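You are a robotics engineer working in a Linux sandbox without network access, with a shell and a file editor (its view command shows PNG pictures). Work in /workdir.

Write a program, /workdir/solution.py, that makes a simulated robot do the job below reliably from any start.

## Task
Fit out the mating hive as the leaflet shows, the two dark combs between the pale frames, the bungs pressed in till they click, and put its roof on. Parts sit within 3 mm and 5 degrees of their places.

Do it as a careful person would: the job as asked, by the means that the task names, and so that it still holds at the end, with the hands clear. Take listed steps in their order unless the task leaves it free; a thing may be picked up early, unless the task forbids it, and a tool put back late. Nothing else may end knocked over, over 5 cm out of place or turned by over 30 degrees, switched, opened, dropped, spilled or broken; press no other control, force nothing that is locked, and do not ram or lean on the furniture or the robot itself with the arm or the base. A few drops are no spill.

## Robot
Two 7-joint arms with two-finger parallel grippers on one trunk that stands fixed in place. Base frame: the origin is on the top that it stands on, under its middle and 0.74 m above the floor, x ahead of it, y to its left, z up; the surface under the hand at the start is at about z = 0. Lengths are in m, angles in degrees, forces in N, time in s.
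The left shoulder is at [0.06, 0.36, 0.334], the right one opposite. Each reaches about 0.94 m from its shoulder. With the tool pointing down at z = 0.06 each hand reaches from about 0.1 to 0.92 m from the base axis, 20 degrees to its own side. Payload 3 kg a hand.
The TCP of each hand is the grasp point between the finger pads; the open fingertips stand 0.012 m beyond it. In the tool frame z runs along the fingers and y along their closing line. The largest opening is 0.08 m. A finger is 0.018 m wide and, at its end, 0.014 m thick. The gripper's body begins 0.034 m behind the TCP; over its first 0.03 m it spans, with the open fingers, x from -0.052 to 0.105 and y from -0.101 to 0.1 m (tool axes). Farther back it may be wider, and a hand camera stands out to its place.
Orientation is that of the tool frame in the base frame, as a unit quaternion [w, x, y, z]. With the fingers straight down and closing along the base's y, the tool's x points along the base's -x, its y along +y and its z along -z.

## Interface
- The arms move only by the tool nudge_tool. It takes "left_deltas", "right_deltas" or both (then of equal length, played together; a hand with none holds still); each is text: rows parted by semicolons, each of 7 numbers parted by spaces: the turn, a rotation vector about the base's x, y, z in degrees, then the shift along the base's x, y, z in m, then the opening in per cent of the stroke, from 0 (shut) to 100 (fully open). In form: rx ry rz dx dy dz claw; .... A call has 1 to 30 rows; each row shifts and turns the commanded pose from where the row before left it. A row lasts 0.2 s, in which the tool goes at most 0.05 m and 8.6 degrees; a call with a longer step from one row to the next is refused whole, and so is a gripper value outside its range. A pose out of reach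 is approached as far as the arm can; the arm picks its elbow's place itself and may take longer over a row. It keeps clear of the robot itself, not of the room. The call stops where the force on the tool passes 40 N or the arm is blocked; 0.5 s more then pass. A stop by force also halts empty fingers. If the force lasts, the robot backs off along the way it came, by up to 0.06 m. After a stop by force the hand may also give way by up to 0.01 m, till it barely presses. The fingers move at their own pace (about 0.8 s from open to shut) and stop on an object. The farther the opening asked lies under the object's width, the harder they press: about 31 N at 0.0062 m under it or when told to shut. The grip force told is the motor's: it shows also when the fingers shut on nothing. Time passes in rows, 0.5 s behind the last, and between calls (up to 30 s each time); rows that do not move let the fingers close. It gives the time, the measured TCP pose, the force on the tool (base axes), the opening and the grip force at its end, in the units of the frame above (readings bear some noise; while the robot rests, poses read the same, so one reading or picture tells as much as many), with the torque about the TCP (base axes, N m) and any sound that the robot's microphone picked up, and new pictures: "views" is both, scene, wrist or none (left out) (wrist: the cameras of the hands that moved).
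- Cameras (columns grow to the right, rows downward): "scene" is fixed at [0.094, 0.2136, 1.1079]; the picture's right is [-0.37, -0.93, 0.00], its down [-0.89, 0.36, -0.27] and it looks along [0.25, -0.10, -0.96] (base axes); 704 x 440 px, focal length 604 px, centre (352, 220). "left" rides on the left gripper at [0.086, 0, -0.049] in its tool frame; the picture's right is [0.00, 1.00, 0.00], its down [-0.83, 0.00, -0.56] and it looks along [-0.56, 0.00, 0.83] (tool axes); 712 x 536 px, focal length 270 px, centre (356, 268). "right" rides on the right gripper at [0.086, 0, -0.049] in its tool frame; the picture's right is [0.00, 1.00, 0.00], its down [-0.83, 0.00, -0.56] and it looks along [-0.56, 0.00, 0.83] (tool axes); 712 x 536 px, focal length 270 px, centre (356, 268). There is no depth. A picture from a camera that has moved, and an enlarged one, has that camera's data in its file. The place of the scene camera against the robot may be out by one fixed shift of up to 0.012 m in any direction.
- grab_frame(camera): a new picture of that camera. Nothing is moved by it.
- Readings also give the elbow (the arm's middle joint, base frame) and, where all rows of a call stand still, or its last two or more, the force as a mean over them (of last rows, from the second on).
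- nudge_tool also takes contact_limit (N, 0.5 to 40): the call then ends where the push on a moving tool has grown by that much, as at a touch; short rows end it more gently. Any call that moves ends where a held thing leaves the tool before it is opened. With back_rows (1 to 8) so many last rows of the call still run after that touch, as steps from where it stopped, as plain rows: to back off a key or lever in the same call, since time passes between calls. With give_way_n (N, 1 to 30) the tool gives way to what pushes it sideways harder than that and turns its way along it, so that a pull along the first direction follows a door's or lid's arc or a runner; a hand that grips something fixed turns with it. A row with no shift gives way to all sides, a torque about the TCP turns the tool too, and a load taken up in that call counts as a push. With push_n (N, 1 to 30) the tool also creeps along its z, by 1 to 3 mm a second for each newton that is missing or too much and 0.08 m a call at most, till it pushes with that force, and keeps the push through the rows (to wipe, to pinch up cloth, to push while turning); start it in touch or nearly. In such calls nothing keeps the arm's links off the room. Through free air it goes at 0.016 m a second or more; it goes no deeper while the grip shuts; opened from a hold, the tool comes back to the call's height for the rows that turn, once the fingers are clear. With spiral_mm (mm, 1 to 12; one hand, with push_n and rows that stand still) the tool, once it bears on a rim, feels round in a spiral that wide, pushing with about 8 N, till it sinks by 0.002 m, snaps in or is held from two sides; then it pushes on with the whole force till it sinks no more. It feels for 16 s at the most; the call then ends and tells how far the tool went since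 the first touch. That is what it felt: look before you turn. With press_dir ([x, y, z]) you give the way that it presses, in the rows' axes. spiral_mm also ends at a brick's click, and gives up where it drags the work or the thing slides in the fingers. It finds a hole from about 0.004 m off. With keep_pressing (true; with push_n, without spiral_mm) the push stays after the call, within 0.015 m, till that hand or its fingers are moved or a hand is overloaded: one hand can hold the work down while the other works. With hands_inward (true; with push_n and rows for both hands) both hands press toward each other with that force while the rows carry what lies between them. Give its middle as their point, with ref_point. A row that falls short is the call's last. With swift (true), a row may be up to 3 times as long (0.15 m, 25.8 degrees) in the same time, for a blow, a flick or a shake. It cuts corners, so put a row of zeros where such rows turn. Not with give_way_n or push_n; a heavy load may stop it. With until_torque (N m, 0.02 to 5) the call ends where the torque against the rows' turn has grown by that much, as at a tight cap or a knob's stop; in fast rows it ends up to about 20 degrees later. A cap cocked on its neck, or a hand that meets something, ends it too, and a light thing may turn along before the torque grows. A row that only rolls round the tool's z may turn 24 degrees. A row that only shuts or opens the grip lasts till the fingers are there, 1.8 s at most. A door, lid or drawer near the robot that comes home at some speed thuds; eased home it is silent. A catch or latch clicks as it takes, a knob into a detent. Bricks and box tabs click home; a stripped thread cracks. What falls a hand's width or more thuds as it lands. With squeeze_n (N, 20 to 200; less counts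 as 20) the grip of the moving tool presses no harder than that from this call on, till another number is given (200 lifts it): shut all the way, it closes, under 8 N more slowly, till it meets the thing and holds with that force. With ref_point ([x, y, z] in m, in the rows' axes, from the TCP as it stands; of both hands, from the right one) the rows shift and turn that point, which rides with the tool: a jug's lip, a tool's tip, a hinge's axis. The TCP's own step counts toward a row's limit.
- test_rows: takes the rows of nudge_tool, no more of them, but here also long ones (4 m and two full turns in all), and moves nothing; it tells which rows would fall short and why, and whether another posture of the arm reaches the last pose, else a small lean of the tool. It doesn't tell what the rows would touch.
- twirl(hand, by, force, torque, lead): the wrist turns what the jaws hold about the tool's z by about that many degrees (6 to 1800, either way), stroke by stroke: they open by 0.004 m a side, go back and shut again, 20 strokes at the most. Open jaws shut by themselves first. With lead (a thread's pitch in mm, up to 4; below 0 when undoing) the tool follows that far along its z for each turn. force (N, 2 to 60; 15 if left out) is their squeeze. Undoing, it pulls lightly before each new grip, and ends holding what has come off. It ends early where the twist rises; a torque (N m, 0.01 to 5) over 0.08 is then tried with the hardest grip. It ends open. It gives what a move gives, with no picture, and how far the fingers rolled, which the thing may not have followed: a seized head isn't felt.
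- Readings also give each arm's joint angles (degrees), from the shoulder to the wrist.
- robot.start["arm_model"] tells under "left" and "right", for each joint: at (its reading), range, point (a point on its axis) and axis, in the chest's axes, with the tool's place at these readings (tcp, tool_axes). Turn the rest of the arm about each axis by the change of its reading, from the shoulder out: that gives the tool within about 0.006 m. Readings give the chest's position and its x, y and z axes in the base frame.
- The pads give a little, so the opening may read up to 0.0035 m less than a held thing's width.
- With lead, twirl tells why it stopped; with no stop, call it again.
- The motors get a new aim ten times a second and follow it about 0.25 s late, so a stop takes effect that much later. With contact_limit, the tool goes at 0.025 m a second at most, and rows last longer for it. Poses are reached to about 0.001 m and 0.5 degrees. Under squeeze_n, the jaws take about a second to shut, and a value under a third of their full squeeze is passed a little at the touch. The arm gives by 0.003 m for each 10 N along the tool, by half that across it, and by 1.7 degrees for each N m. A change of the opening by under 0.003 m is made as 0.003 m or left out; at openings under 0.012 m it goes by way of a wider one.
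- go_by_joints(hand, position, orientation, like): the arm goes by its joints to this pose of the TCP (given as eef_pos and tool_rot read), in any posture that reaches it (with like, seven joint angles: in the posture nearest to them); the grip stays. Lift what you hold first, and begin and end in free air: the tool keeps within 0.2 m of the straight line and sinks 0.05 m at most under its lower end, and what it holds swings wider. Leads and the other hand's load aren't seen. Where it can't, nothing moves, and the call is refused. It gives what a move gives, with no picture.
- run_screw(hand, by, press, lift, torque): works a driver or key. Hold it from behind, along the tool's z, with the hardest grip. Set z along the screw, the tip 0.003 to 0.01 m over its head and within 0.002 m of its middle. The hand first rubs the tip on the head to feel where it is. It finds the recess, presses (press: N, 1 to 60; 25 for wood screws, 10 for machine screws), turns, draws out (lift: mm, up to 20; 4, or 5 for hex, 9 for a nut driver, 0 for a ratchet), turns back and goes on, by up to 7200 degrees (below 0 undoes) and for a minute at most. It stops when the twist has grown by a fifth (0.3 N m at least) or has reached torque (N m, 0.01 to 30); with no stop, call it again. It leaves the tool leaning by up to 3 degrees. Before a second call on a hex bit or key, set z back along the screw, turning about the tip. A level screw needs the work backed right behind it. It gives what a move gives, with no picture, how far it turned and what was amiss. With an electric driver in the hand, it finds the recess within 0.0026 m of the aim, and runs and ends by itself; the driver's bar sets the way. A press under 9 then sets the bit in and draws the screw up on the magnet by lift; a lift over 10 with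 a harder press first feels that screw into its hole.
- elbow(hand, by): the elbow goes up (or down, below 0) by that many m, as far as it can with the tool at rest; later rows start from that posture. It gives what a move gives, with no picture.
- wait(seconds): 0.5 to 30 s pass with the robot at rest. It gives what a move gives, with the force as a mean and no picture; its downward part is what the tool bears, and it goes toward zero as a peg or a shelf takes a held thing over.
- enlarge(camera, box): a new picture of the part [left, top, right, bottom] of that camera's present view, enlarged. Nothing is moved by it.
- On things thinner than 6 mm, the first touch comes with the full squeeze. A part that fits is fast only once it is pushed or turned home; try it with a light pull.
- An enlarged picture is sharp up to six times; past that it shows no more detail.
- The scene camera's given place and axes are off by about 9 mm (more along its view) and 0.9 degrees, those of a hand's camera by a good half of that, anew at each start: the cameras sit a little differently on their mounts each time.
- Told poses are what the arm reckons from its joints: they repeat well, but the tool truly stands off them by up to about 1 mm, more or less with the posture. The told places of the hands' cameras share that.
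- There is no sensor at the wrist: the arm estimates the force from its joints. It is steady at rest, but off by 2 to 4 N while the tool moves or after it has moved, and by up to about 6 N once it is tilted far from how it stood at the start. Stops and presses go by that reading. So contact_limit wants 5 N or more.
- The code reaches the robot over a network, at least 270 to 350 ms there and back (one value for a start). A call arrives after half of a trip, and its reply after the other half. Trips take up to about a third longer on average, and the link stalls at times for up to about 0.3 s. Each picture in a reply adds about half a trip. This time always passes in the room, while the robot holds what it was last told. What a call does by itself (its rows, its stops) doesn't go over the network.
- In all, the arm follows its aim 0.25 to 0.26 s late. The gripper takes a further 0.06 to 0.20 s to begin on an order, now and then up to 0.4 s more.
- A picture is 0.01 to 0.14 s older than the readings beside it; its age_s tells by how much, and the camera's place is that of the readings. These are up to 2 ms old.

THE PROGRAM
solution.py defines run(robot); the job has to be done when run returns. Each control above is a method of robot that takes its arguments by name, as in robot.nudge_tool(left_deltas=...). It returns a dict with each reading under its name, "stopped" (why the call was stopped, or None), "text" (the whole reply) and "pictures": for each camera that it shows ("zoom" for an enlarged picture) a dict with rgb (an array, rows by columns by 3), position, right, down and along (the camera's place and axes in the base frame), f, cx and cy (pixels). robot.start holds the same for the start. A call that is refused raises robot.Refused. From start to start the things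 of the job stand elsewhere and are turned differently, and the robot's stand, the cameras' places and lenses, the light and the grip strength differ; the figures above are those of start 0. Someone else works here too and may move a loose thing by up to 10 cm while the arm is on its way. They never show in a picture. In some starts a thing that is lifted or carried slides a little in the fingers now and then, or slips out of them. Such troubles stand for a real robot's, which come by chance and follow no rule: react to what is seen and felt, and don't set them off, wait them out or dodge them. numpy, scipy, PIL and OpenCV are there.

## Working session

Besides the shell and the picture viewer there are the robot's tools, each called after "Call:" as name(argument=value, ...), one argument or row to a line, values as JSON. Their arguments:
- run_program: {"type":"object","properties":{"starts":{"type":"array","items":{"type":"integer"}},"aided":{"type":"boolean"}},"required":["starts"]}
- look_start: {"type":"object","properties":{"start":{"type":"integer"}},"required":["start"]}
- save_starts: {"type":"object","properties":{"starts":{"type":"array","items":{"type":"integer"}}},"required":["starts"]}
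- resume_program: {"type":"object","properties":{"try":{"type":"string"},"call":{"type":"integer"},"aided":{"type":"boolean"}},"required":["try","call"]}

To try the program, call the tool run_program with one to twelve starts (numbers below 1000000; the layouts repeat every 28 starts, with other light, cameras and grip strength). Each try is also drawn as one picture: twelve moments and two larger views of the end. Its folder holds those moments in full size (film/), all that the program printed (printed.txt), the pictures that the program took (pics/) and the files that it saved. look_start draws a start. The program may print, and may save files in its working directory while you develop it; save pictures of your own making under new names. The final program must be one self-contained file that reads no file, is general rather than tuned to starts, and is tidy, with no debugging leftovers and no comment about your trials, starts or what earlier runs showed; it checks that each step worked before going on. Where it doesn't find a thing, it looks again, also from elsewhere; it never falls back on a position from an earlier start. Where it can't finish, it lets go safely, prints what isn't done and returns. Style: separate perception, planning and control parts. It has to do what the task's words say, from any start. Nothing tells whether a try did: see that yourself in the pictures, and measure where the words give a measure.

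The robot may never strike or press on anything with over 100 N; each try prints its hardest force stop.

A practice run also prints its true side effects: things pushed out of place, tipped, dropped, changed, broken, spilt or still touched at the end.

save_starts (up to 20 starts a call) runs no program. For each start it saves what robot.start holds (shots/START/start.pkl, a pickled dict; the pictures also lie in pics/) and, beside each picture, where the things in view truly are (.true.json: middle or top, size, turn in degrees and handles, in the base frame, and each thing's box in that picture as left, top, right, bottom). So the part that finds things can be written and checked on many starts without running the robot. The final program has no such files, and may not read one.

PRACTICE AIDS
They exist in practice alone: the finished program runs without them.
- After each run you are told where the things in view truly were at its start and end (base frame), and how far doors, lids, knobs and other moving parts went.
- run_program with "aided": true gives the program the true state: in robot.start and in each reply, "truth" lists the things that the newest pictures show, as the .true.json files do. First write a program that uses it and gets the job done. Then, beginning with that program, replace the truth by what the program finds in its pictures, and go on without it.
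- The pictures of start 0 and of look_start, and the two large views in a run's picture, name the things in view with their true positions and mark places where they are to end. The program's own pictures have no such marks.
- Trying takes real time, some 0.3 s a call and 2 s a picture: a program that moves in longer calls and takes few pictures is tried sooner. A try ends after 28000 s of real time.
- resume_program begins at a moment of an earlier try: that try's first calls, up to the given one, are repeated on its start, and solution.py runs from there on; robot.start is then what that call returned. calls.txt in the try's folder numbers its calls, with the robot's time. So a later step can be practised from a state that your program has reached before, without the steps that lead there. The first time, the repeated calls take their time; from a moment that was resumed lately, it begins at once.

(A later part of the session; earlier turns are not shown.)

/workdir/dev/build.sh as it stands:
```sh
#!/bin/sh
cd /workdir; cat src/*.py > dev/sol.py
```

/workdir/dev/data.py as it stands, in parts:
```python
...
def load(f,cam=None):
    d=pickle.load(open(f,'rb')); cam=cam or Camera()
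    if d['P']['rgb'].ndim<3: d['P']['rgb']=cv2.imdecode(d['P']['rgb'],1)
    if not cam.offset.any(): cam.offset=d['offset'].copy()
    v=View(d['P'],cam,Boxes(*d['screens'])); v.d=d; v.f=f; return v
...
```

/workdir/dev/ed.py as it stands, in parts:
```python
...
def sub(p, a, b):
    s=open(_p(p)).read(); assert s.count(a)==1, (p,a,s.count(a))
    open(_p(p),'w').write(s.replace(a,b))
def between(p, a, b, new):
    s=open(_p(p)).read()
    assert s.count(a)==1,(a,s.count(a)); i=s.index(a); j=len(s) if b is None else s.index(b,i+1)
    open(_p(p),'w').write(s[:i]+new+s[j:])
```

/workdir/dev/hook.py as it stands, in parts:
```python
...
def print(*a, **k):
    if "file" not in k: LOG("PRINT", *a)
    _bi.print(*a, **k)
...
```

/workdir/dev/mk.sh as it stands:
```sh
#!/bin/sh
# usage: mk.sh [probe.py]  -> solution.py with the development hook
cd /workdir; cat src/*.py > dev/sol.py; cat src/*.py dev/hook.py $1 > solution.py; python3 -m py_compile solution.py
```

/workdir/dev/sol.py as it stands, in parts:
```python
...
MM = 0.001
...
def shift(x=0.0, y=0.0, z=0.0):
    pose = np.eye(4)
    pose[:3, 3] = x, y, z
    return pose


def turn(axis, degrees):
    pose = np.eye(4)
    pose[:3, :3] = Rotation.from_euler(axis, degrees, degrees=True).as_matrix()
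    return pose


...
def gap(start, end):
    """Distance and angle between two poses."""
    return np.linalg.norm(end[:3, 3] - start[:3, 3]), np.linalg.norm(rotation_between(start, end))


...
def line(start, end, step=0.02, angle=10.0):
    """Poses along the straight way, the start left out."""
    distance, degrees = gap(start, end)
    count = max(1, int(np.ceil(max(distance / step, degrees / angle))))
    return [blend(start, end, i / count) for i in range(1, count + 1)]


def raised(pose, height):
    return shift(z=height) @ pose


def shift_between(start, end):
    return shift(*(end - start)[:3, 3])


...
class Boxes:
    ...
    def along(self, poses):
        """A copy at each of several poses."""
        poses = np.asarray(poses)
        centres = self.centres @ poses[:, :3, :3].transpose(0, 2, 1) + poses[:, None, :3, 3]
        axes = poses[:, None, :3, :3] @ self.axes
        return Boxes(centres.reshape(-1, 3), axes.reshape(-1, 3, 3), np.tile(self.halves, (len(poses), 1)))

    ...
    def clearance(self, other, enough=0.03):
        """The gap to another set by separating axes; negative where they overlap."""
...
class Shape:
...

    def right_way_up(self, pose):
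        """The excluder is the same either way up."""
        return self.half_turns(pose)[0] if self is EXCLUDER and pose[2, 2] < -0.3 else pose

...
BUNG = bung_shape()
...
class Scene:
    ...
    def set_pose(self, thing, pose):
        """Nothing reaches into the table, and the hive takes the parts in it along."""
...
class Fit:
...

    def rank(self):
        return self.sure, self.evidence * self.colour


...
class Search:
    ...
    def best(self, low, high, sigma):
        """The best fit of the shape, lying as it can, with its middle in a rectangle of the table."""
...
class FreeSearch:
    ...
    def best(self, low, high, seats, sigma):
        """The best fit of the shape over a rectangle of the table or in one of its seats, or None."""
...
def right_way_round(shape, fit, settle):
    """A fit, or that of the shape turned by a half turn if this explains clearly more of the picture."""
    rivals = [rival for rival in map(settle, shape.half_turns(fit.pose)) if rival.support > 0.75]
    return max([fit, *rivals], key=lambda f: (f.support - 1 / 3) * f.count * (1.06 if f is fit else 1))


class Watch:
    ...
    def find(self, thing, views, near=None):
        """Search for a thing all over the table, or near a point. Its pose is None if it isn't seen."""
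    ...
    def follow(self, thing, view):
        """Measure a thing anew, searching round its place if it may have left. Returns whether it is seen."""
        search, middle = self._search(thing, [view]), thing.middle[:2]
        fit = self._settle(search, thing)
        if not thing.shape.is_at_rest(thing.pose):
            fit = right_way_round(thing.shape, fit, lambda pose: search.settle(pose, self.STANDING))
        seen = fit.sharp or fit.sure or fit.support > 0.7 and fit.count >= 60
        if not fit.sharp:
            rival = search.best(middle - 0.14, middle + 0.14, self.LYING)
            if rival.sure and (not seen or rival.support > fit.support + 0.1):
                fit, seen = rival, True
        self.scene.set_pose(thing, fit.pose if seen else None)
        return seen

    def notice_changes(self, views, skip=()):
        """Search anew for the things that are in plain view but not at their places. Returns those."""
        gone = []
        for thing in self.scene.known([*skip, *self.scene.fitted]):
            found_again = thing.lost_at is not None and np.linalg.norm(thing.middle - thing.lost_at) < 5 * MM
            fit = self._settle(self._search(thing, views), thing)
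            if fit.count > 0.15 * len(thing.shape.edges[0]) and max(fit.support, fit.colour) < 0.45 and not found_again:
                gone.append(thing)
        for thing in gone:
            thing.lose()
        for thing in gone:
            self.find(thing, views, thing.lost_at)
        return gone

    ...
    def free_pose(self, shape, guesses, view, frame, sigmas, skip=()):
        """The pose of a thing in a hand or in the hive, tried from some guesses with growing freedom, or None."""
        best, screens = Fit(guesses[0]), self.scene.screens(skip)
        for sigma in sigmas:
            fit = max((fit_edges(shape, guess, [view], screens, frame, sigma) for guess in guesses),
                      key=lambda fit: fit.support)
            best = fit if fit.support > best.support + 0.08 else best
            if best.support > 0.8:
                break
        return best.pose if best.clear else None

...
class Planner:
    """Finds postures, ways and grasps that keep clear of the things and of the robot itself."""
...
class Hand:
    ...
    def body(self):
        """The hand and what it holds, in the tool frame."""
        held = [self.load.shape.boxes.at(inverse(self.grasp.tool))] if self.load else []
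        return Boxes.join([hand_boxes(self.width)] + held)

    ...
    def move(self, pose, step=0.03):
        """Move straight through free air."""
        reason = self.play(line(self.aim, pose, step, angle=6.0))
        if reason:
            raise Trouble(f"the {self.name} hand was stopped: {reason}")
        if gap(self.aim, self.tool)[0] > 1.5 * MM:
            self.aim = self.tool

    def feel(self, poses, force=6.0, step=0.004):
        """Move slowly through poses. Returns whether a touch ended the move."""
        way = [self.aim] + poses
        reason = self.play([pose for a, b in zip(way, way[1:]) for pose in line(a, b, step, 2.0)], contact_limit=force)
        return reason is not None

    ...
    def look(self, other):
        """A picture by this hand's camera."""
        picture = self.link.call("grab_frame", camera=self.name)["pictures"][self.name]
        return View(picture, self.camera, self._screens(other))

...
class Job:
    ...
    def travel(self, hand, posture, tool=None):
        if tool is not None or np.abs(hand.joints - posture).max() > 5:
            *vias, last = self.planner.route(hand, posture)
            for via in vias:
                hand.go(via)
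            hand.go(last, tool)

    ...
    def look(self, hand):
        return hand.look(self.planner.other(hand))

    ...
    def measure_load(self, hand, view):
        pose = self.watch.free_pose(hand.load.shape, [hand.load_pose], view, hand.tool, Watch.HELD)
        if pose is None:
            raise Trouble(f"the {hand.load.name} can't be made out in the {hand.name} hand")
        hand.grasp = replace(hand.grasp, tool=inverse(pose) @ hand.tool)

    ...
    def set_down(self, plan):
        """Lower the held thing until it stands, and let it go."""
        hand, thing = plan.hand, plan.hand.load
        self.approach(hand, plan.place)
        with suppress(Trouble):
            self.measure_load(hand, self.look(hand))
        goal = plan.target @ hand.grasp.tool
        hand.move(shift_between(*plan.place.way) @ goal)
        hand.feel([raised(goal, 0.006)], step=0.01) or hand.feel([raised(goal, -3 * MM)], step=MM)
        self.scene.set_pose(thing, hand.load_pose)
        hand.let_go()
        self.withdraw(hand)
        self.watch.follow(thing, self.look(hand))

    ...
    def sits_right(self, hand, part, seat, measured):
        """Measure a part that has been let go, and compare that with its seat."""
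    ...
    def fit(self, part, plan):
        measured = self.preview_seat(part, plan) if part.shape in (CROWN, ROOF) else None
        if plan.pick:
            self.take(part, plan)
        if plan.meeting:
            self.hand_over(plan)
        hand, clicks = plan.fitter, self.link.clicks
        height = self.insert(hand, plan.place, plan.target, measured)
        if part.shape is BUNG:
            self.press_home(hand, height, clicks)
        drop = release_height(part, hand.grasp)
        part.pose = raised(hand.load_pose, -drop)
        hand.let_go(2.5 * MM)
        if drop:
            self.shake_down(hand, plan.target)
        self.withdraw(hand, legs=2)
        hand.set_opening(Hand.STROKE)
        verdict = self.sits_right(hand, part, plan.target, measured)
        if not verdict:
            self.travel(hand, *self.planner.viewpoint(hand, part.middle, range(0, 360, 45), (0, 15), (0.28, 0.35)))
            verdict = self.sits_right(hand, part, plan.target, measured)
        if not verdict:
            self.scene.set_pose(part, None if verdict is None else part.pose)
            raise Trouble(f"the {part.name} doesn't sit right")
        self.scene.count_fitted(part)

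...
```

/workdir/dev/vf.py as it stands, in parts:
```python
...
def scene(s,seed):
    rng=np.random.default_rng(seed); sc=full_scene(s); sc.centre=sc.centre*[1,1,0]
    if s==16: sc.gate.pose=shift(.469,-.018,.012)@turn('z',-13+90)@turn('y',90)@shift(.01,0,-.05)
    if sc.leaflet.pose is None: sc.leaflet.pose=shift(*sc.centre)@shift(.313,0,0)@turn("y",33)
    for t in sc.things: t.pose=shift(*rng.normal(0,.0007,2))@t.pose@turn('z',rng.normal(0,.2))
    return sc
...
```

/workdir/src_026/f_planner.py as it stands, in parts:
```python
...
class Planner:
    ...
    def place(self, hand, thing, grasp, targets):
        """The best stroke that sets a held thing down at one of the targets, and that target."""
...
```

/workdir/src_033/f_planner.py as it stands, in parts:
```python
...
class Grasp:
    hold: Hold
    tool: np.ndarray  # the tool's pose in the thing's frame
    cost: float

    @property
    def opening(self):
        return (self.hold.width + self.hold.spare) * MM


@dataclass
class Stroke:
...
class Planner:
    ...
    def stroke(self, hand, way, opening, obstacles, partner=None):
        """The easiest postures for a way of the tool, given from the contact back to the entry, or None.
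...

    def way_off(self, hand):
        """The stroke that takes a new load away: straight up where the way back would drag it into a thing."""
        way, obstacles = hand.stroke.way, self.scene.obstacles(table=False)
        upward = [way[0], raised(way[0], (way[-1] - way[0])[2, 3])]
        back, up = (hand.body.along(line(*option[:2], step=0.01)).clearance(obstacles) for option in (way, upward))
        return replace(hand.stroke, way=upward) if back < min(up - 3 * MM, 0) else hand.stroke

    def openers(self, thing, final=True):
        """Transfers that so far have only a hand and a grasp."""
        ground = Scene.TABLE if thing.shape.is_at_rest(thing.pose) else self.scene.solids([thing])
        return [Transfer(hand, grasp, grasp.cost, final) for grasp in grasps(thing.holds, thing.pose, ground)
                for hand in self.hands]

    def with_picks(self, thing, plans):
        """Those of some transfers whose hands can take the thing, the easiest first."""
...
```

```bash
cd /workdir; for d in runs/033_start* runs/032_start*; do echo "$d: $(grep -c PRINT $d/log.txt) $(grep PRINT $d/log.txt | cut -c7-90 | sort | uniq -c | tr '\n' '|' | cut -c1-420)"; done; grep -B12 "bung is not where" runs/033_start211/log.txt | grep -E "fit BUNG|best BUNG|PRINT" | cut -c1-170
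```

```text
runs/033_start206: 1       1 The hive is fitted out.|
runs/033_start207: 1       1 The hive is fitted out.|
runs/033_start208: 3       1 The hive is fitted out.|      2 roof: the roof slipped out of the right hand|
runs/033_start209: 1       1 The hive is fitted out.|
runs/033_start210: 2       1 The hive is fitted out.|      1 first bung: the first bung is not where it was|
runs/033_start211: 3       1 The hive is fitted out.|      2 first bung: the first bung is not where it was|
runs/033_start212: 1       1 The hive is fitted out.|
runs/033_start213: 3       1 The hive is fitted out.|      2 crown board: the crown board can't be made out in the left hand|
runs/033_start214: 8       1 The hive is fitted out.|      1 roof: the leaflet is not where it was|      4 second bung: the crown board isn't seen where it was|      1 second bung: the second bung can't be made out in the right hand|      1 second bung: the second bung doesn't sit right|
runs/033_start215: 1       1 The hive is fitted out.|
runs/032_start196: 2       1 The hive is fitted out.|      1 first bung: the first bung is not where it was|
runs/032_start197: 9       1 The hive is fitted out.|      4 first bung: the first bung is not where it was|      1 first bung: the first bung slipped out of the left hand|      1 first comb: the first comb slipped out of the left hand|      2 first comb: the hive isn't seen where it was|
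runs/032_start198: 8       1 Not done: gate, excluder, feeder, first comb, second comb, first pale frame, second |      1 Stopped: the gate could not be fitted.|      2 gate: the gate is the other way round|      2 gate: there is no way to put the gate back|      1 gate: there is no way to take the gate to its seat|      1 left hand: there is no way to put the gate back|
runs/032_start199: 7       1 Not done: gate, excluder, feeder, first comb, second comb, first pale frame, second |      1 Stopped: the gate could not be fitted.|      1 gate: the gate is the other way round|      2 gate: there is no way to put the gate back|      1 gate: there is no way to take the gate to its seat|      1 right hand: there is no way to put the gate back|
runs/032_start200: 10       1 Not done: gate, excluder, feeder, first comb, second comb, first pale frame, second |      1 Stopped: the gate could not be fitted.|      4 gate: the gate is the other way round|      2 gate: there is no way to put the gate back|      1 gate: there is no way to take the gate to its seat|      1 left hand: there is no way to put the gate back|
runs/032_start201: 7       1 Not done: gate, excluder, feeder, first comb, second comb, first pale frame, second |      1 Stopped: the gate could not be fitted.|      1 gate: the gate is the other way round|      2 gate: there is no way to put the gate back|      1 gate: there is no way to take the gate to its seat|      1 right hand: there is no way to put the gate back|
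runs/032_start202: 7       1 Not done: gate, excluder, feeder, first comb, second comb, first pale frame, second |      1 Stopped: the gate could not be fitted.|      1 gate: the gate is the other way round|      2 gate: there is no way to put the gate back|      1 gate: there is no way to take the gate to its seat|      1 right hand: there is no way to put the gate back|
runs/032_start203: 2       1 The hive is fitted out.|      1 feeder: the feeder is not where it was|
runs/032_start204: 9       1 Not done: gate, excluder, feeder, first comb, second comb, first pale frame, second |      1 Stopped: the gate could not be fitted.|      3 gate: the gate is the other way round|      2 gate: there is no way to put the gate back|      1 gate: there is no way to take the gate to its seat|      1 right hand: there is no way to put the gate back|
runs/032_start205: 10       1 Not done: gate, excluder, feeder, first comb, second comb, first pale frame, second |      1 Stopped: the gate could not be fitted.|      2 gate: the gate is not where it was|      3 gate: the gate is the other way round|      3 gate: there is no way to take the gate to its seat|
    fit BUNG s=3 sup=0.65 n=57 d=[ 1.31 -1.64 -0.02] r=[-0.    0.    0.02] -> [292.2  56.9   0.1] [-0.01 -0.   15.  ]
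  best BUNG sup=0.58 col=0.82 n=57 [289.3  58.5  -0. ] [-0.   -0.   10.56] 0.0s
PRINT first bung: the first bung is not where it was
  best BUNG sup=0.83 col=0.93 n=216 [289.4  58.5  -0.5] [-0.01 -0.   11.44] 0.1s
    fit BUNG s=3 sup=0.61 n=57 d=[ 0.11  0.28 -0.07] r=[ 0.   -0.    0.02] -> [289.4  58.8  -0.1] [-0.01 -0.   11.46]
  best BUNG sup=0.70 col=0.82 n=57 [289.4  58.7  -0.1] [ 0.   -0.   -7.13] 0.0s
PRINT first bung: the first bung is not where it was
```

```bash
cd /workdir; cat > /tmp/e1.py <<'EOF'
from ed import *
sub('b_things', '''    def right_way_up(self, pose):''', '''    def turned_like(self, pose, other):
        """Of the poses that are the same as one by its symmetry, the nearest to another. A bung is round."""
        angles = range(0, 360, 3 if self is BUNG else 360 // self.symmetry)
        return min((pose @ turn("z", angle) for angle in angles), key=lambda option: gap(option, other)[1])

    def right_way_up(self, pose):''')
sub('c_vision', '''    def rank(self):''', '''    @property
    def merit(self):
        """The same with less weight on missed edges, for poses from which different edges can be seen."""
        return (self.support - 1 / 3) * self.count

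    def rank(self):''')
sub('d_detect', '''key=lambda f: (f.support - 1 / 3) * f.count * (1.06 if f is fit else 1))''', '''key=lambda option: option.merit * (1.06 if option is fit else 1))''')
sub('d_detect', '''        seen = fit.sharp or fit.sure or fit.support > 0.7 and fit.count >= 60
''', '''        seen = fit.sharp or fit.sure or fit.support > 0.7 and fit.count >= 60 or fit.clear and fit.colour > 0.75
''')
sub('d_detect', '''        self.scene.set_pose(thing, fit.pose if seen else None)
        return seen''', '''        self.scene.set_pose(thing, thing.shape.turned_like(fit.pose, thing.pose) if seen else None)
        return seen''')
sub('d_detect', '''        for thing in gone:
            self.find(thing, views, thing.lost_at)
''', '''        for thing in gone:
            if thing is not self.scene.leaflet:  # too little of it shows from near by
                self.find(thing, views, thing.lost_at)
''')
sub('d_detect', '''            best = fit if fit.support > best.support + 0.08 else best
''', '''            best = fit if fit.support > best.support + 0.08 and (fit.merit > best.merit or not best.clear) else best
''')
between('f_planner', '    def way_off(self, hand):', '    def openers(self', '''    def way_off(self, hand):
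        """The stroke that takes a new load away: the way back, or up or aslant where that would brush it along a thing."""
        way, obstacles = hand.stroke.way, self.scene.obstacles(table=False)
        rise, starts = (way[-1] - way[0])[2, 3], [raised(way[0], 0.02)]
        starts += [shift(*0.018 * turn("z", angle)[:3, 0]) @ starts[0] for angle in range(0, 360, 45)]

        def room(option):
            poses = [pose for a, b in zip(option, option[1:]) for pose in line(a, b, step=0.01)]
            return hand.body.along(poses[:9]).clearance(obstacles, 0.014) + 3 * MM * (option is way)

        options = [way] + [[way[0], start, raised(start, rise - 0.02)] for start in starts]
        return replace(hand.stroke, way=max(options, key=room))

''')
sub('h_job', '''        verdict = self.sits_right(hand, part, plan.target, measured)
        if not verdict:
            self.travel(''', '''        verdict = part.clicked or self.sits_right(hand, part, plan.target, measured)
        if not verdict:
            self.travel(''')
sub('h_job', '''        with suppress(Trouble):
            self.measure_load(hand, self.look(hand))
        goal = plan.target @ hand.grasp.tool
        hand.move(shift_between(*plan.place.way) @ goal)
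        hand.feel([raised(goal, 0.006)], step=0.01) or hand.feel([raised(goal, -3 * MM)], step=MM)
''', '''        force = 6.0
        try:
            self.measure_load(hand, self.look(hand))
        except Trouble:
            force = 12.0  # it may have swung in the fingers, and the table is to swing it back
        goal = plan.target @ hand.grasp.tool
        hand.move(shift_between(*plan.place.way) @ goal)
        if not hand.feel([raised(goal, 0.006)], force, 0.01):
            hand.feel([raised(goal, -3 * MM)], step=MM)
''')
EOF
dev/py /tmp/e1.py; grep -n "suppress" src/*.py; sed -n '/def way_off/,/def openers/p' src/f_planner.py; cat dev/ed.py
```

```text
src/a_geometry.py:8:from contextlib import contextmanager, suppress
    def way_off(self, hand):
        """The stroke that takes a new load away: the way back, or up or aslant where that would brush it along a thing."""
        way, obstacles = hand.stroke.way, self.scene.obstacles(table=False)
        rise, starts = (way[-1] - way[0])[2, 3], [raised(way[0], 0.02)]
        starts += [shift(*0.018 * turn("z", angle)[:3, 0]) @ starts[0] for angle in range(0, 360, 45)]

        def room(option):
            poses = [pose for a, b in zip(option, option[1:]) for pose in line(a, b, step=0.01)]
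            return hand.body.along(poses[:9]).clearance(obstacles, 0.014) + 3 * MM * (option is way)

        options = [way] + [[way[0], start, raised(start, rise - 0.02)] for start in starts]
        return replace(hand.stroke, way=max(options, key=room))

    def openers(self, thing, final=True):
def _p(p): return f'/workdir/src/{p}.py'
def sub(p, a, b):
    s=open(_p(p)).read(); assert s.count(a)==1, (p,a,s.count(a))
    open(_p(p),'w').write(s.replace(a,b))
def between(p, a, b, new):
    s=open(_p(p)).read()
    assert s.count(a)==1,(a,s.count(a)); i=s.index(a); j=len(s) if b is None else s.index(b,i+1)
    open(_p(p),'w').write(s[:i]+new+s[j:])
```

```bash
cd /workdir; sed -i 's/from contextlib import contextmanager, suppress/from contextlib import contextmanager/' src/a_geometry.py; sh dev/build.sh; cat > /tmp/f2.py <<'EOF'
from fake import *
_w=Planner.way_off
def w(self,hand):
    r=_w(self,hand)
    if r.way is not hand.stroke.way: print('OFF',hand.load.name,((r.way[1]-r.way[0])[:3,3]*1000).round())
    return r
Planner.way_off=w
if __name__=='__main__':
    from multiprocessing import Pool
    for r in Pool(2).imap(one,[(s,5) for s in range(28)]): print(r,flush=True)
EOF
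timeout 570 dev/py /tmp/f2.py
```

```text
0 40s go=46 OK | 
1 48s go=39 OFF crown board [18.  0. 20.] | OK | 
2 17s go=45 OFF crown board [18.  0. 20.] | OK | 
3 39s go=44 OFF feeder [18.  0. 20.] | OK | 
4 46s go=46 OFF crown board [18.  0. 20.] | OK | 
5 42s go=50 OK | 
6 29s go=44 OFF feeder [ 0. 18. 20.] | OK | 
7 33s go=43 OFF gate [-13.  13.  20.] | OFF crown board [-18.   0.  20.] | OK | 
8 58s go=46 OK | 
9 57s go=49 OFF crown board [-18.   0.  20.] | OK | 
10 41s go=47 OK | 
11 27s go=45 OFF crown board [18.  0. 20.] | OK | 
12 20s go=40 OK | 
13 33s go=42 OFF feeder [18.  0. 20.] | OK | 
14 58s go=48 OK | 
15 33s go=45 OFF crown board [  0. -18.  20.] | OK | 
16 46s go=44 OFF feeder [18.  0. 20.] | OFF crown board [-18.   0.  20.] | OK | 
17 24s go=42 OFF crown board [13. 13. 20.] | OK | 
18 32s go=45 OFF gate [-13. -13.  20.] | OK | 
19 43s go=44 OK | 
20 22s go=45 OK | 
21 33s go=45 OK | 
22 52s go=52 OFF feeder [18.  0. 20.] | OK | 
23 30s go=41 OK | 
24 29s go=46 OFF gate [ 0. 18. 20.] | OK | 
25 21s go=39 OFF gate [-18.   0.  20.] | OFF crown board [18.  0. 20.] | OK | 
26 27s go=41 OFF crown board [18.  0. 20.] | OK | 
27 27s go=47 OFF gate [ 13. -13.  20.] | OFF crown board [18.  0. 20.] | OFF first bung [13. 13. 20.] | OK | 
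```

```bash
cd /workdir; sh dev/mk.sh; rm -rf src_034; cp -r src src_034
```

```text
(no output)
```

Call:
run_program(
  starts=[216,217,218,219,220,221,222,223,226,227],
)

```text
start 216: the program ran to its end; ended at 683 s after 331 calls; force stops 0; side effects: none; picture: runs/034_start216/film.png
truly, at the start (base frame, m): foundation frame middle [0.521, 0.319, 0.058], turned -87.0 degrees; comb frame middle [0.525, 0.239, 0.058], turned -87.0 degrees; comb frame middle [0.527, 0.199, 0.058], turned -87.0 degrees; foundation frame middle [0.523, 0.279, 0.058], turned -87.0 degrees; queen excluder middle [0.529, 0.159, 0.064], turned -87.0 degrees; entrance gate middle [0.532, -0.153, 0.004], turned -67.0 degrees; syrup feeder middle [0.24, 0.147, 0.053], turned 136.0 degrees; crown board middle [0.315, -0.474, 0.013], turned 89.0 degrees; hive roof middle [0.526, -0.366, 0.032], turned -90.0 degrees; cork bung middle [0.385, 0.199, 0.012], turned -108.0 degrees; cork bung middle [0.251, 0.26, 0.012], turned 67.0 degrees; leaflet middle [0.732, -0.067, 0.133], turned -90.0 degrees; frame rack middle [0.526, 0.219, 0.014], turned -87.0 degrees; mating hive middle [0.308, -0.1, 0.069], turned -90.0 degrees
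truly, at the end (base frame, m): entrance gate middle [0.23, -0.102, 0.062], turned -90.0 degrees; syrup feeder middle [0.326, -0.181, 0.065], turned 90.0 degrees; crown board middle [0.325, -0.102, 0.138], turned -90.0 degrees; hive roof middle [0.325, -0.103, 0.153], turned -90.0 degrees; cork bung middle [0.325, -0.177, 0.138], turned -104.0 degrees
The hive is fitted out.

start 217: the program ran to its end; ended at 697 s after 347 calls; force stops 0; side effects: none; picture: runs/034_start217/film.png
truly, at the start (base frame, m): foundation frame middle [0.504, 0.376, 0.058], turned -85.0 degrees; comb frame middle [0.511, 0.297, 0.058], turned -85.0 degrees; comb frame middle [0.515, 0.257, 0.058], turned -85.0 degrees; foundation frame middle [0.507, 0.337, 0.058], turned -85.0 degrees; queen excluder middle [0.518, 0.217, 0.064], turned -85.0 degrees; entrance gate middle [0.471, -0.075, 0.004], turned -175.0 degrees; syrup feeder middle [0.225, 0.215, 0.053], turned -30.0 degrees; crown board middle [0.288, -0.315, 0.013], turned 100.0 degrees; hive roof middle [0.51, -0.328, 0.032], turned -86.0 degrees; cork bung middle [0.234, 0.336, 0.012], turned 45.0 degrees; cork bung middle [0.376, 0.338, 0.012], turned -104.0 degrees; leaflet middle [0.727, 0.023, 0.133], turned -90.0 degrees; frame rack middle [0.513, 0.277, 0.014], turned -85.0 degrees; mating hive middle [0.308, 0.0, 0.069], turned -90.0 degrees
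truly, at the end (base frame, m): foundation frame middle [0.326, 0.092, 0.074], turned 90.0 degrees; entrance gate middle [0.231, 0.0, 0.062], turned -90.0 degrees; syrup feeder middle [0.326, -0.078, 0.065], turned -90.0 degrees; crown board middle [0.327, 0.0, 0.138], turned -90.0 degrees; hive roof middle [0.325, 0.0, 0.153], turned -90.0 degrees; cork bung middle [0.327, -0.075, 0.138], turned 171.0 degrees
The hive is fitted out.

start 218: the program ran to its end; ended at 779 s after 372 calls; force stops 0; side effects: none; picture: runs/034_start218/film.png
truly, at the start (base frame, m): foundation frame middle [0.418, 0.158, 0.058], turned -93.0 degrees; comb frame middle [0.413, 0.078, 0.058], turned -93.0 degrees; comb frame middle [0.411, 0.038, 0.058], turned -93.0 degrees; foundation frame middle [0.415, 0.118, 0.058], turned -93.0 degrees; queen excluder middle [0.408, -0.002, 0.064], turned -93.0 degrees; entrance gate middle [0.6, 0.056, 0.004], turned -84.0 degrees; syrup feeder middle [0.159, -0.005, 0.053], turned 127.0 degrees; crown board middle [0.156, -0.551, 0.013], turned 3.0 degrees; hive roof middle [0.459, -0.557, 0.032], turned 89.0 degrees; cork bung middle [0.269, 0.032, 0.012], turned -90.0 degrees; cork bung middle [0.271, 0.113, 0.012], turned 64.0 degrees; leaflet middle [0.672, -0.247, 0.133], turned -91.0 degrees; frame rack middle [0.412, 0.058, 0.014], turned -93.0 degrees; mating hive middle [0.258, -0.25, 0.069], turned -90.0 degrees
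truly, at the end (base frame, m): comb frame middle [0.275, -0.195, 0.074], turned 90.0 degrees; entrance gate middle [0.181, -0.251, 0.062], turned -90.0 degrees; crown board middle [0.276, -0.252, 0.138], turned 90.0 degrees; hive roof middle [0.275, -0.251, 0.153], turned -90.0 degrees; cork bung middle [0.276, -0.327, 0.138], turned -38.0 degrees; cork bung middle [0.276, -0.177, 0.138], turned 76.0 degrees
The hive is fitted out.

start 219: the program ran to its end; ended at 778 s after 390 calls; force stops 0; side effects: none; picture: runs/034_start219/film.png
truly, at the start (base frame, m): foundation frame middle [0.523, 0.196, 0.058], turned -92.0 degrees; comb frame middle [0.52, 0.116, 0.058], turned -92.0 degrees; comb frame middle [0.519, 0.076, 0.058], turned -92.0 degrees; foundation frame middle [0.522, 0.156, 0.058], turned -92.0 degrees; queen excluder middle [0.518, 0.036, 0.064], turned -92.0 degrees; entrance gate middle [0.483, -0.177, 0.004], turned 173.0 degrees; syrup feeder middle [0.231, 0.036, 0.053], turned -52.0 degrees; crown board middle [0.233, -0.519, 0.013], turned -171.0 degrees; hive roof middle [0.527, -0.492, 0.032], turned -90.0 degrees; cork bung middle [0.36, 0.072, 0.012], turned 55.0 degrees; frame rack middle [0.52, 0.096, 0.014], turned -92.0 degrees; leaflet middle [0.732, -0.151, 0.133], turned -89.0 degrees; mating hive middle [0.308, -0.2, 0.069], turned -90.0 degrees
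truly, at the end (base frame, m): foundation frame middle [0.325, -0.112, 0.074], turned 90.0 degrees; entrance gate middle [0.23, -0.204, 0.062], turned -90.0 degrees; syrup feeder middle [0.325, -0.283, 0.065], turned -90.0 degrees; crown board middle [0.324, -0.205, 0.138], turned -90.0 degrees; hive roof middle [0.324, -0.203, 0.153], turned 90.0 degrees; cork bung middle [0.324, -0.28, 0.138], turned 55.0 degrees
gate: the gate slipped out of the right hand
second comb: the second comb slipped out of the left hand
The hive is fitted out.

start 220: the program ran to its end; ended at 494 s after 188 calls; force stops 0; side effects: none; picture: runs/034_start220/film.png
truly, at the start (base frame, m): foundation frame middle [0.495, 0.303, 0.058], turned -90.0 degrees; comb frame middle [0.495, 0.223, 0.058], turned -90.0 degrees; comb frame middle [0.495, 0.183, 0.058], turned -90.0 degrees; foundation frame middle [0.495, 0.263, 0.058], turned -90.0 degrees; queen excluder middle [0.496, 0.143, 0.064], turned -90.0 degrees; entrance gate middle [0.163, 0.114, 0.004], turned 40.0 degrees; syrup feeder middle [0.514, -0.078, 0.053], turned -136.0 degrees; crown board middle [0.312, -0.426, 0.013], turned -92.0 degrees; hive roof middle [0.521, -0.327, 0.032], turned 92.0 degrees; cork bung middle [0.314, 0.225, 0.012], turned -73.0 degrees; cork bung middle [0.28, 0.286, 0.012], turned 163.0 degrees; leaflet middle [0.734, -0.1, 0.133], turned -90.0 degrees; frame rack middle [0.495, 0.203, 0.014], turned -90.0 degrees; mating hive middle [0.308, -0.1, 0.069], turned -90.0 degrees
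truly, at the end (base frame, m): foundation frame middle [0.495, 0.303, 0.058], turned -90.0 degrees; comb frame middle [0.495, 0.223, 0.058], turned -90.0 degrees; comb frame middle [0.495, 0.183, 0.058], turned -90.0 degrees; foundation frame middle [0.495, 0.263, 0.058], turned -90.0 degrees; queen excluder middle [0.337, -0.268, 0.043], turned 88.0 degrees; entrance gate middle [0.231, -0.1, 0.062], turned -90.0 degrees; syrup feeder middle [0.514, -0.078, 0.053], turned -136.0 degrees; crown board middle [0.312, -0.427, 0.013], turned -92.0 degrees; hive roof middle [0.521, -0.327, 0.032], turned 92.0 degrees; cork bung middle [0.314, 0.225, 0.012], turned -73.0 degrees; cork bung middle [0.28, 0.286, 0.012], turned 163.0 degrees; frame rack middle [0.495, 0.203, 0.014], turned -90.0 degrees
excluder: the excluder slipped out of the left hand
excluder: the excluder is not where it was
excluder: there is no way to take the excluder to its seat
excluder: there is no way to take the excluder to its seat
excluder: there is no way to take the excluder to its seat
Stopped: the excluder could not be fitted.
Not done: excluder, feeder, first comb, second comb, first pale frame, second pale frame, crown board, first bung, second bung, roof.

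start 221: the program ran to its end; ended at 1030 s after 555 calls; force stops 0; side effects: none; picture: runs/034_start221/film.png
truly, at the start (base frame, m): foundation frame middle [0.454, 0.644, 0.058], turned -73.0 degrees; comb frame middle [0.478, 0.568, 0.058], turned -73.0 degrees; comb frame middle [0.489, 0.529, 0.058], turned -73.0 degrees; foundation frame middle [0.466, 0.606, 0.058], turned -73.0 degrees; queen excluder middle [0.501, 0.491, 0.064], turned -73.0 degrees; entrance gate middle [0.571, 0.347, 0.004], turned 14.0 degrees; syrup feeder middle [0.486, 0.244, 0.053], turned -173.0 degrees; crown board middle [0.212, -0.085, 0.013], turned 136.0 degrees; hive roof middle [0.515, -0.128, 0.032], turned -92.0 degrees; cork bung middle [0.276, 0.528, 0.012], turned -55.0 degrees; cork bung middle [0.262, 0.611, 0.012], turned -111.0 degrees; leaflet middle [0.731, 0.235, 0.133], turned -91.0 degrees; mating hive middle [0.307, 0.2, 0.069], turned -90.0 degrees; frame rack middle [0.484, 0.549, 0.014], turned -73.0 degrees
truly, at the end (base frame, m): entrance gate middle [0.231, 0.198, 0.062], turned -90.0 degrees; hive roof middle [0.326, 0.197, 0.153], turned -90.0 degrees; frame rack middle [0.484, 0.549, 0.014], turned -73.0 degrees
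excluder: the excluder doesn't go in
excluder: the excluder doesn't go in
excluder: the excluder doesn't go in
excluder: the excluder doesn't go in
excluder: the excluder can't be made out in the left hand
excluder: the excluder is not where it was
roof: the roof slipped out of the right hand
The hive is fitted out.

start 222: the program ran to its end; ended at 816 s after 391 calls; force stops 0; side effects: none; picture: runs/034_start222/film.png
truly, at the start (base frame, m): foundation frame middle [0.481, 0.13, 0.058], turned -87.0 degrees; comb frame middle [0.486, 0.05, 0.058], turned -87.0 degrees; comb frame middle [0.488, 0.01, 0.058], turned -87.0 degrees; foundation frame middle [0.484, 0.09, 0.058], turned -87.0 degrees; queen excluder middle [0.491, -0.03, 0.064], turned -87.0 degrees; entrance gate middle [0.467, -0.187, 0.004], turned -41.0 degrees; syrup feeder middle [0.267, 0.002, 0.053], turned -65.0 degrees; crown board middle [0.191, -0.548, 0.013], turned -78.0 degrees; hive roof middle [0.462, -0.537, 0.032], turned -87.0 degrees; cork bung middle [0.191, 0.131, 0.012], turned -74.0 degrees; cork bung middle [0.28, 0.106, 0.012], turned 173.0 degrees; frame rack middle [0.487, 0.03, 0.014], turned -87.0 degrees; leaflet middle [0.684, -0.2, 0.133], turned -90.0 degrees; mating hive middle [0.258, -0.2, 0.069], turned -90.0 degrees
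truly, at the end (base frame, m): foundation frame middle [0.277, -0.108, 0.074], turned 90.0 degrees; entrance gate middle [0.181, -0.2, 0.062], turned -90.0 degrees; syrup feeder middle [0.276, -0.279, 0.065], turned -90.0 degrees; crown board middle [0.276, -0.201, 0.138], turned 90.0 degrees; hive roof middle [0.277, -0.201, 0.153], turned 90.0 degrees; cork bung middle [0.275, -0.276, 0.138], turned 0.0 degrees
gate: the gate slipped out of the left hand
second comb: the second comb slipped out of the left hand
The hive is fitted out.

start 223: the program ran to its end; ended at 733 s after 361 calls; force stops 0; side effects: none; picture: runs/034_start223/film.png
truly, at the start (base frame, m): foundation frame middle [0.42, 0.163, 0.058], turned -82.0 degrees; comb frame middle [0.431, 0.084, 0.058], turned -82.0 degrees; comb frame middle [0.437, 0.045, 0.058], turned -82.0 degrees; foundation frame middle [0.425, 0.124, 0.058], turned -82.0 degrees; queen excluder middle [0.442, 0.005, 0.064], turned -82.0 degrees; entrance gate middle [0.465, -0.201, 0.004], turned -123.0 degrees; syrup feeder middle [0.426, -0.298, 0.053], turned -178.0 degrees; crown board middle [0.198, -0.529, 0.013], turned -12.0 degrees; hive roof middle [0.471, -0.526, 0.032], turned -93.0 degrees; cork bung middle [0.206, -0.028, 0.012], turned -109.0 degrees; cork bung middle [0.179, 0.04, 0.012], turned -87.0 degrees; leaflet middle [0.684, -0.25, 0.133], turned -90.0 degrees; mating hive middle [0.258, -0.25, 0.069], turned -90.0 degrees; frame rack middle [0.434, 0.064, 0.014], turned -82.0 degrees
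truly, at the end (base frame, m): foundation frame middle [0.276, -0.268, 0.074], turned 90.0 degrees; comb frame middle [0.277, -0.195, 0.074], turned 90.0 degrees; foundation frame middle [0.278, -0.159, 0.074], turned 90.0 degrees; entrance gate middle [0.181, -0.251, 0.062], turned -90.0 degrees; crown board middle [0.277, -0.252, 0.138], turned 90.0 degrees; hive roof middle [0.277, -0.25, 0.153], turned 90.0 degrees; cork bung middle [0.278, -0.177, 0.138], turned -45.0 degrees; cork bung middle [0.277, -0.327, 0.138], turned -39.0 degrees
The hive is fitted out.

start 226: the program ran to its end; ended at 637 s after 328 calls; force stops 1, the hardest at 40 N; side effects: none; picture: runs/034_start226/film.png
truly, at the start (base frame, m): foundation frame middle [0.51, 0.376, 0.058], turned -96.0 degrees; comb frame middle [0.501, 0.297, 0.058], turned -96.0 degrees; comb frame middle [0.497, 0.257, 0.058], turned -96.0 degrees; foundation frame middle [0.506, 0.337, 0.058], turned -96.0 degrees; queen excluder middle [0.492, 0.217, 0.064], turned -96.0 degrees; entrance gate middle [0.307, 0.498, 0.004], turned 114.0 degrees; syrup feeder middle [0.503, 0.057, 0.053], turned 24.0 degrees; crown board middle [0.264, -0.298, 0.013], turned -172.0 degrees; hive roof middle [0.518, -0.289, 0.032], turned -86.0 degrees; cork bung middle [0.282, 0.248, 0.012], turned -65.0 degrees; cork bung middle [0.363, 0.339, 0.012], turned -121.0 degrees; frame rack middle [0.499, 0.277, 0.014], turned -96.0 degrees; leaflet middle [0.734, 0.0, 0.133], turned -90.0 degrees; mating hive middle [0.308, 0.0, 0.069], turned -90.0 degrees
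truly, at the end (base frame, m): foundation frame middle [0.325, 0.09, 0.074], turned -90.0 degrees; entrance gate middle [0.23, -0.002, 0.062], turned -90.0 degrees; syrup feeder middle [0.326, -0.081, 0.065], turned 90.0 degrees; crown board middle [0.326, -0.002, 0.138], turned -90.0 degrees; hive roof middle [0.325, 0.0, 0.153], turned -90.0 degrees; cork bung middle [0.326, -0.077, 0.138], turned -178.0 degrees
The hive is fitted out.

start 227: the program ran to its end; ended at 762 s after 372 calls; force stops 0; side effects: none; picture: runs/034_start227/film.png
truly, at the start (base frame, m): foundation frame middle [0.479, 0.185, 0.058], turned -86.0 degrees; comb frame middle [0.485, 0.105, 0.058], turned -86.0 degrees; comb frame middle [0.487, 0.065, 0.058], turned -86.0 degrees; foundation frame middle [0.482, 0.145, 0.058], turned -86.0 degrees; queen excluder middle [0.49, 0.025, 0.064], turned -86.0 degrees; entrance gate middle [0.304, 0.25, 0.004], turned 59.0 degrees; syrup feeder middle [0.512, -0.264, 0.053], turned -49.0 degrees; crown board middle [0.196, -0.53, 0.013], turned 5.0 degrees; hive roof middle [0.512, -0.5, 0.032], turned -90.0 degrees; cork bung middle [0.328, 0.034, 0.012], turned -101.0 degrees; cork bung middle [0.322, 0.099, 0.012], turned 82.0 degrees; frame rack middle [0.486, 0.085, 0.014], turned -86.0 degrees; mating hive middle [0.308, -0.2, 0.069], turned -90.0 degrees; leaflet middle [0.738, -0.238, 0.133], turned -90.0 degrees
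truly, at the end (base frame, m): foundation frame middle [0.325, -0.109, 0.074], turned 90.0 degrees; foundation frame middle [0.325, -0.217, 0.074], turned -90.0 degrees; entrance gate middle [0.231, -0.201, 0.062], turned -90.0 degrees; syrup feeder middle [0.325, -0.28, 0.065], turned -90.0 degrees; crown board middle [0.326, -0.201, 0.138], turned 90.0 degrees; hive roof middle [0.325, -0.202, 0.153], turned 90.0 degrees; cork bung middle [0.326, -0.276, 0.138], turned -28.0 degrees
first pale frame: the first pale frame slipped out of the left hand
The hive is fitted out.
```

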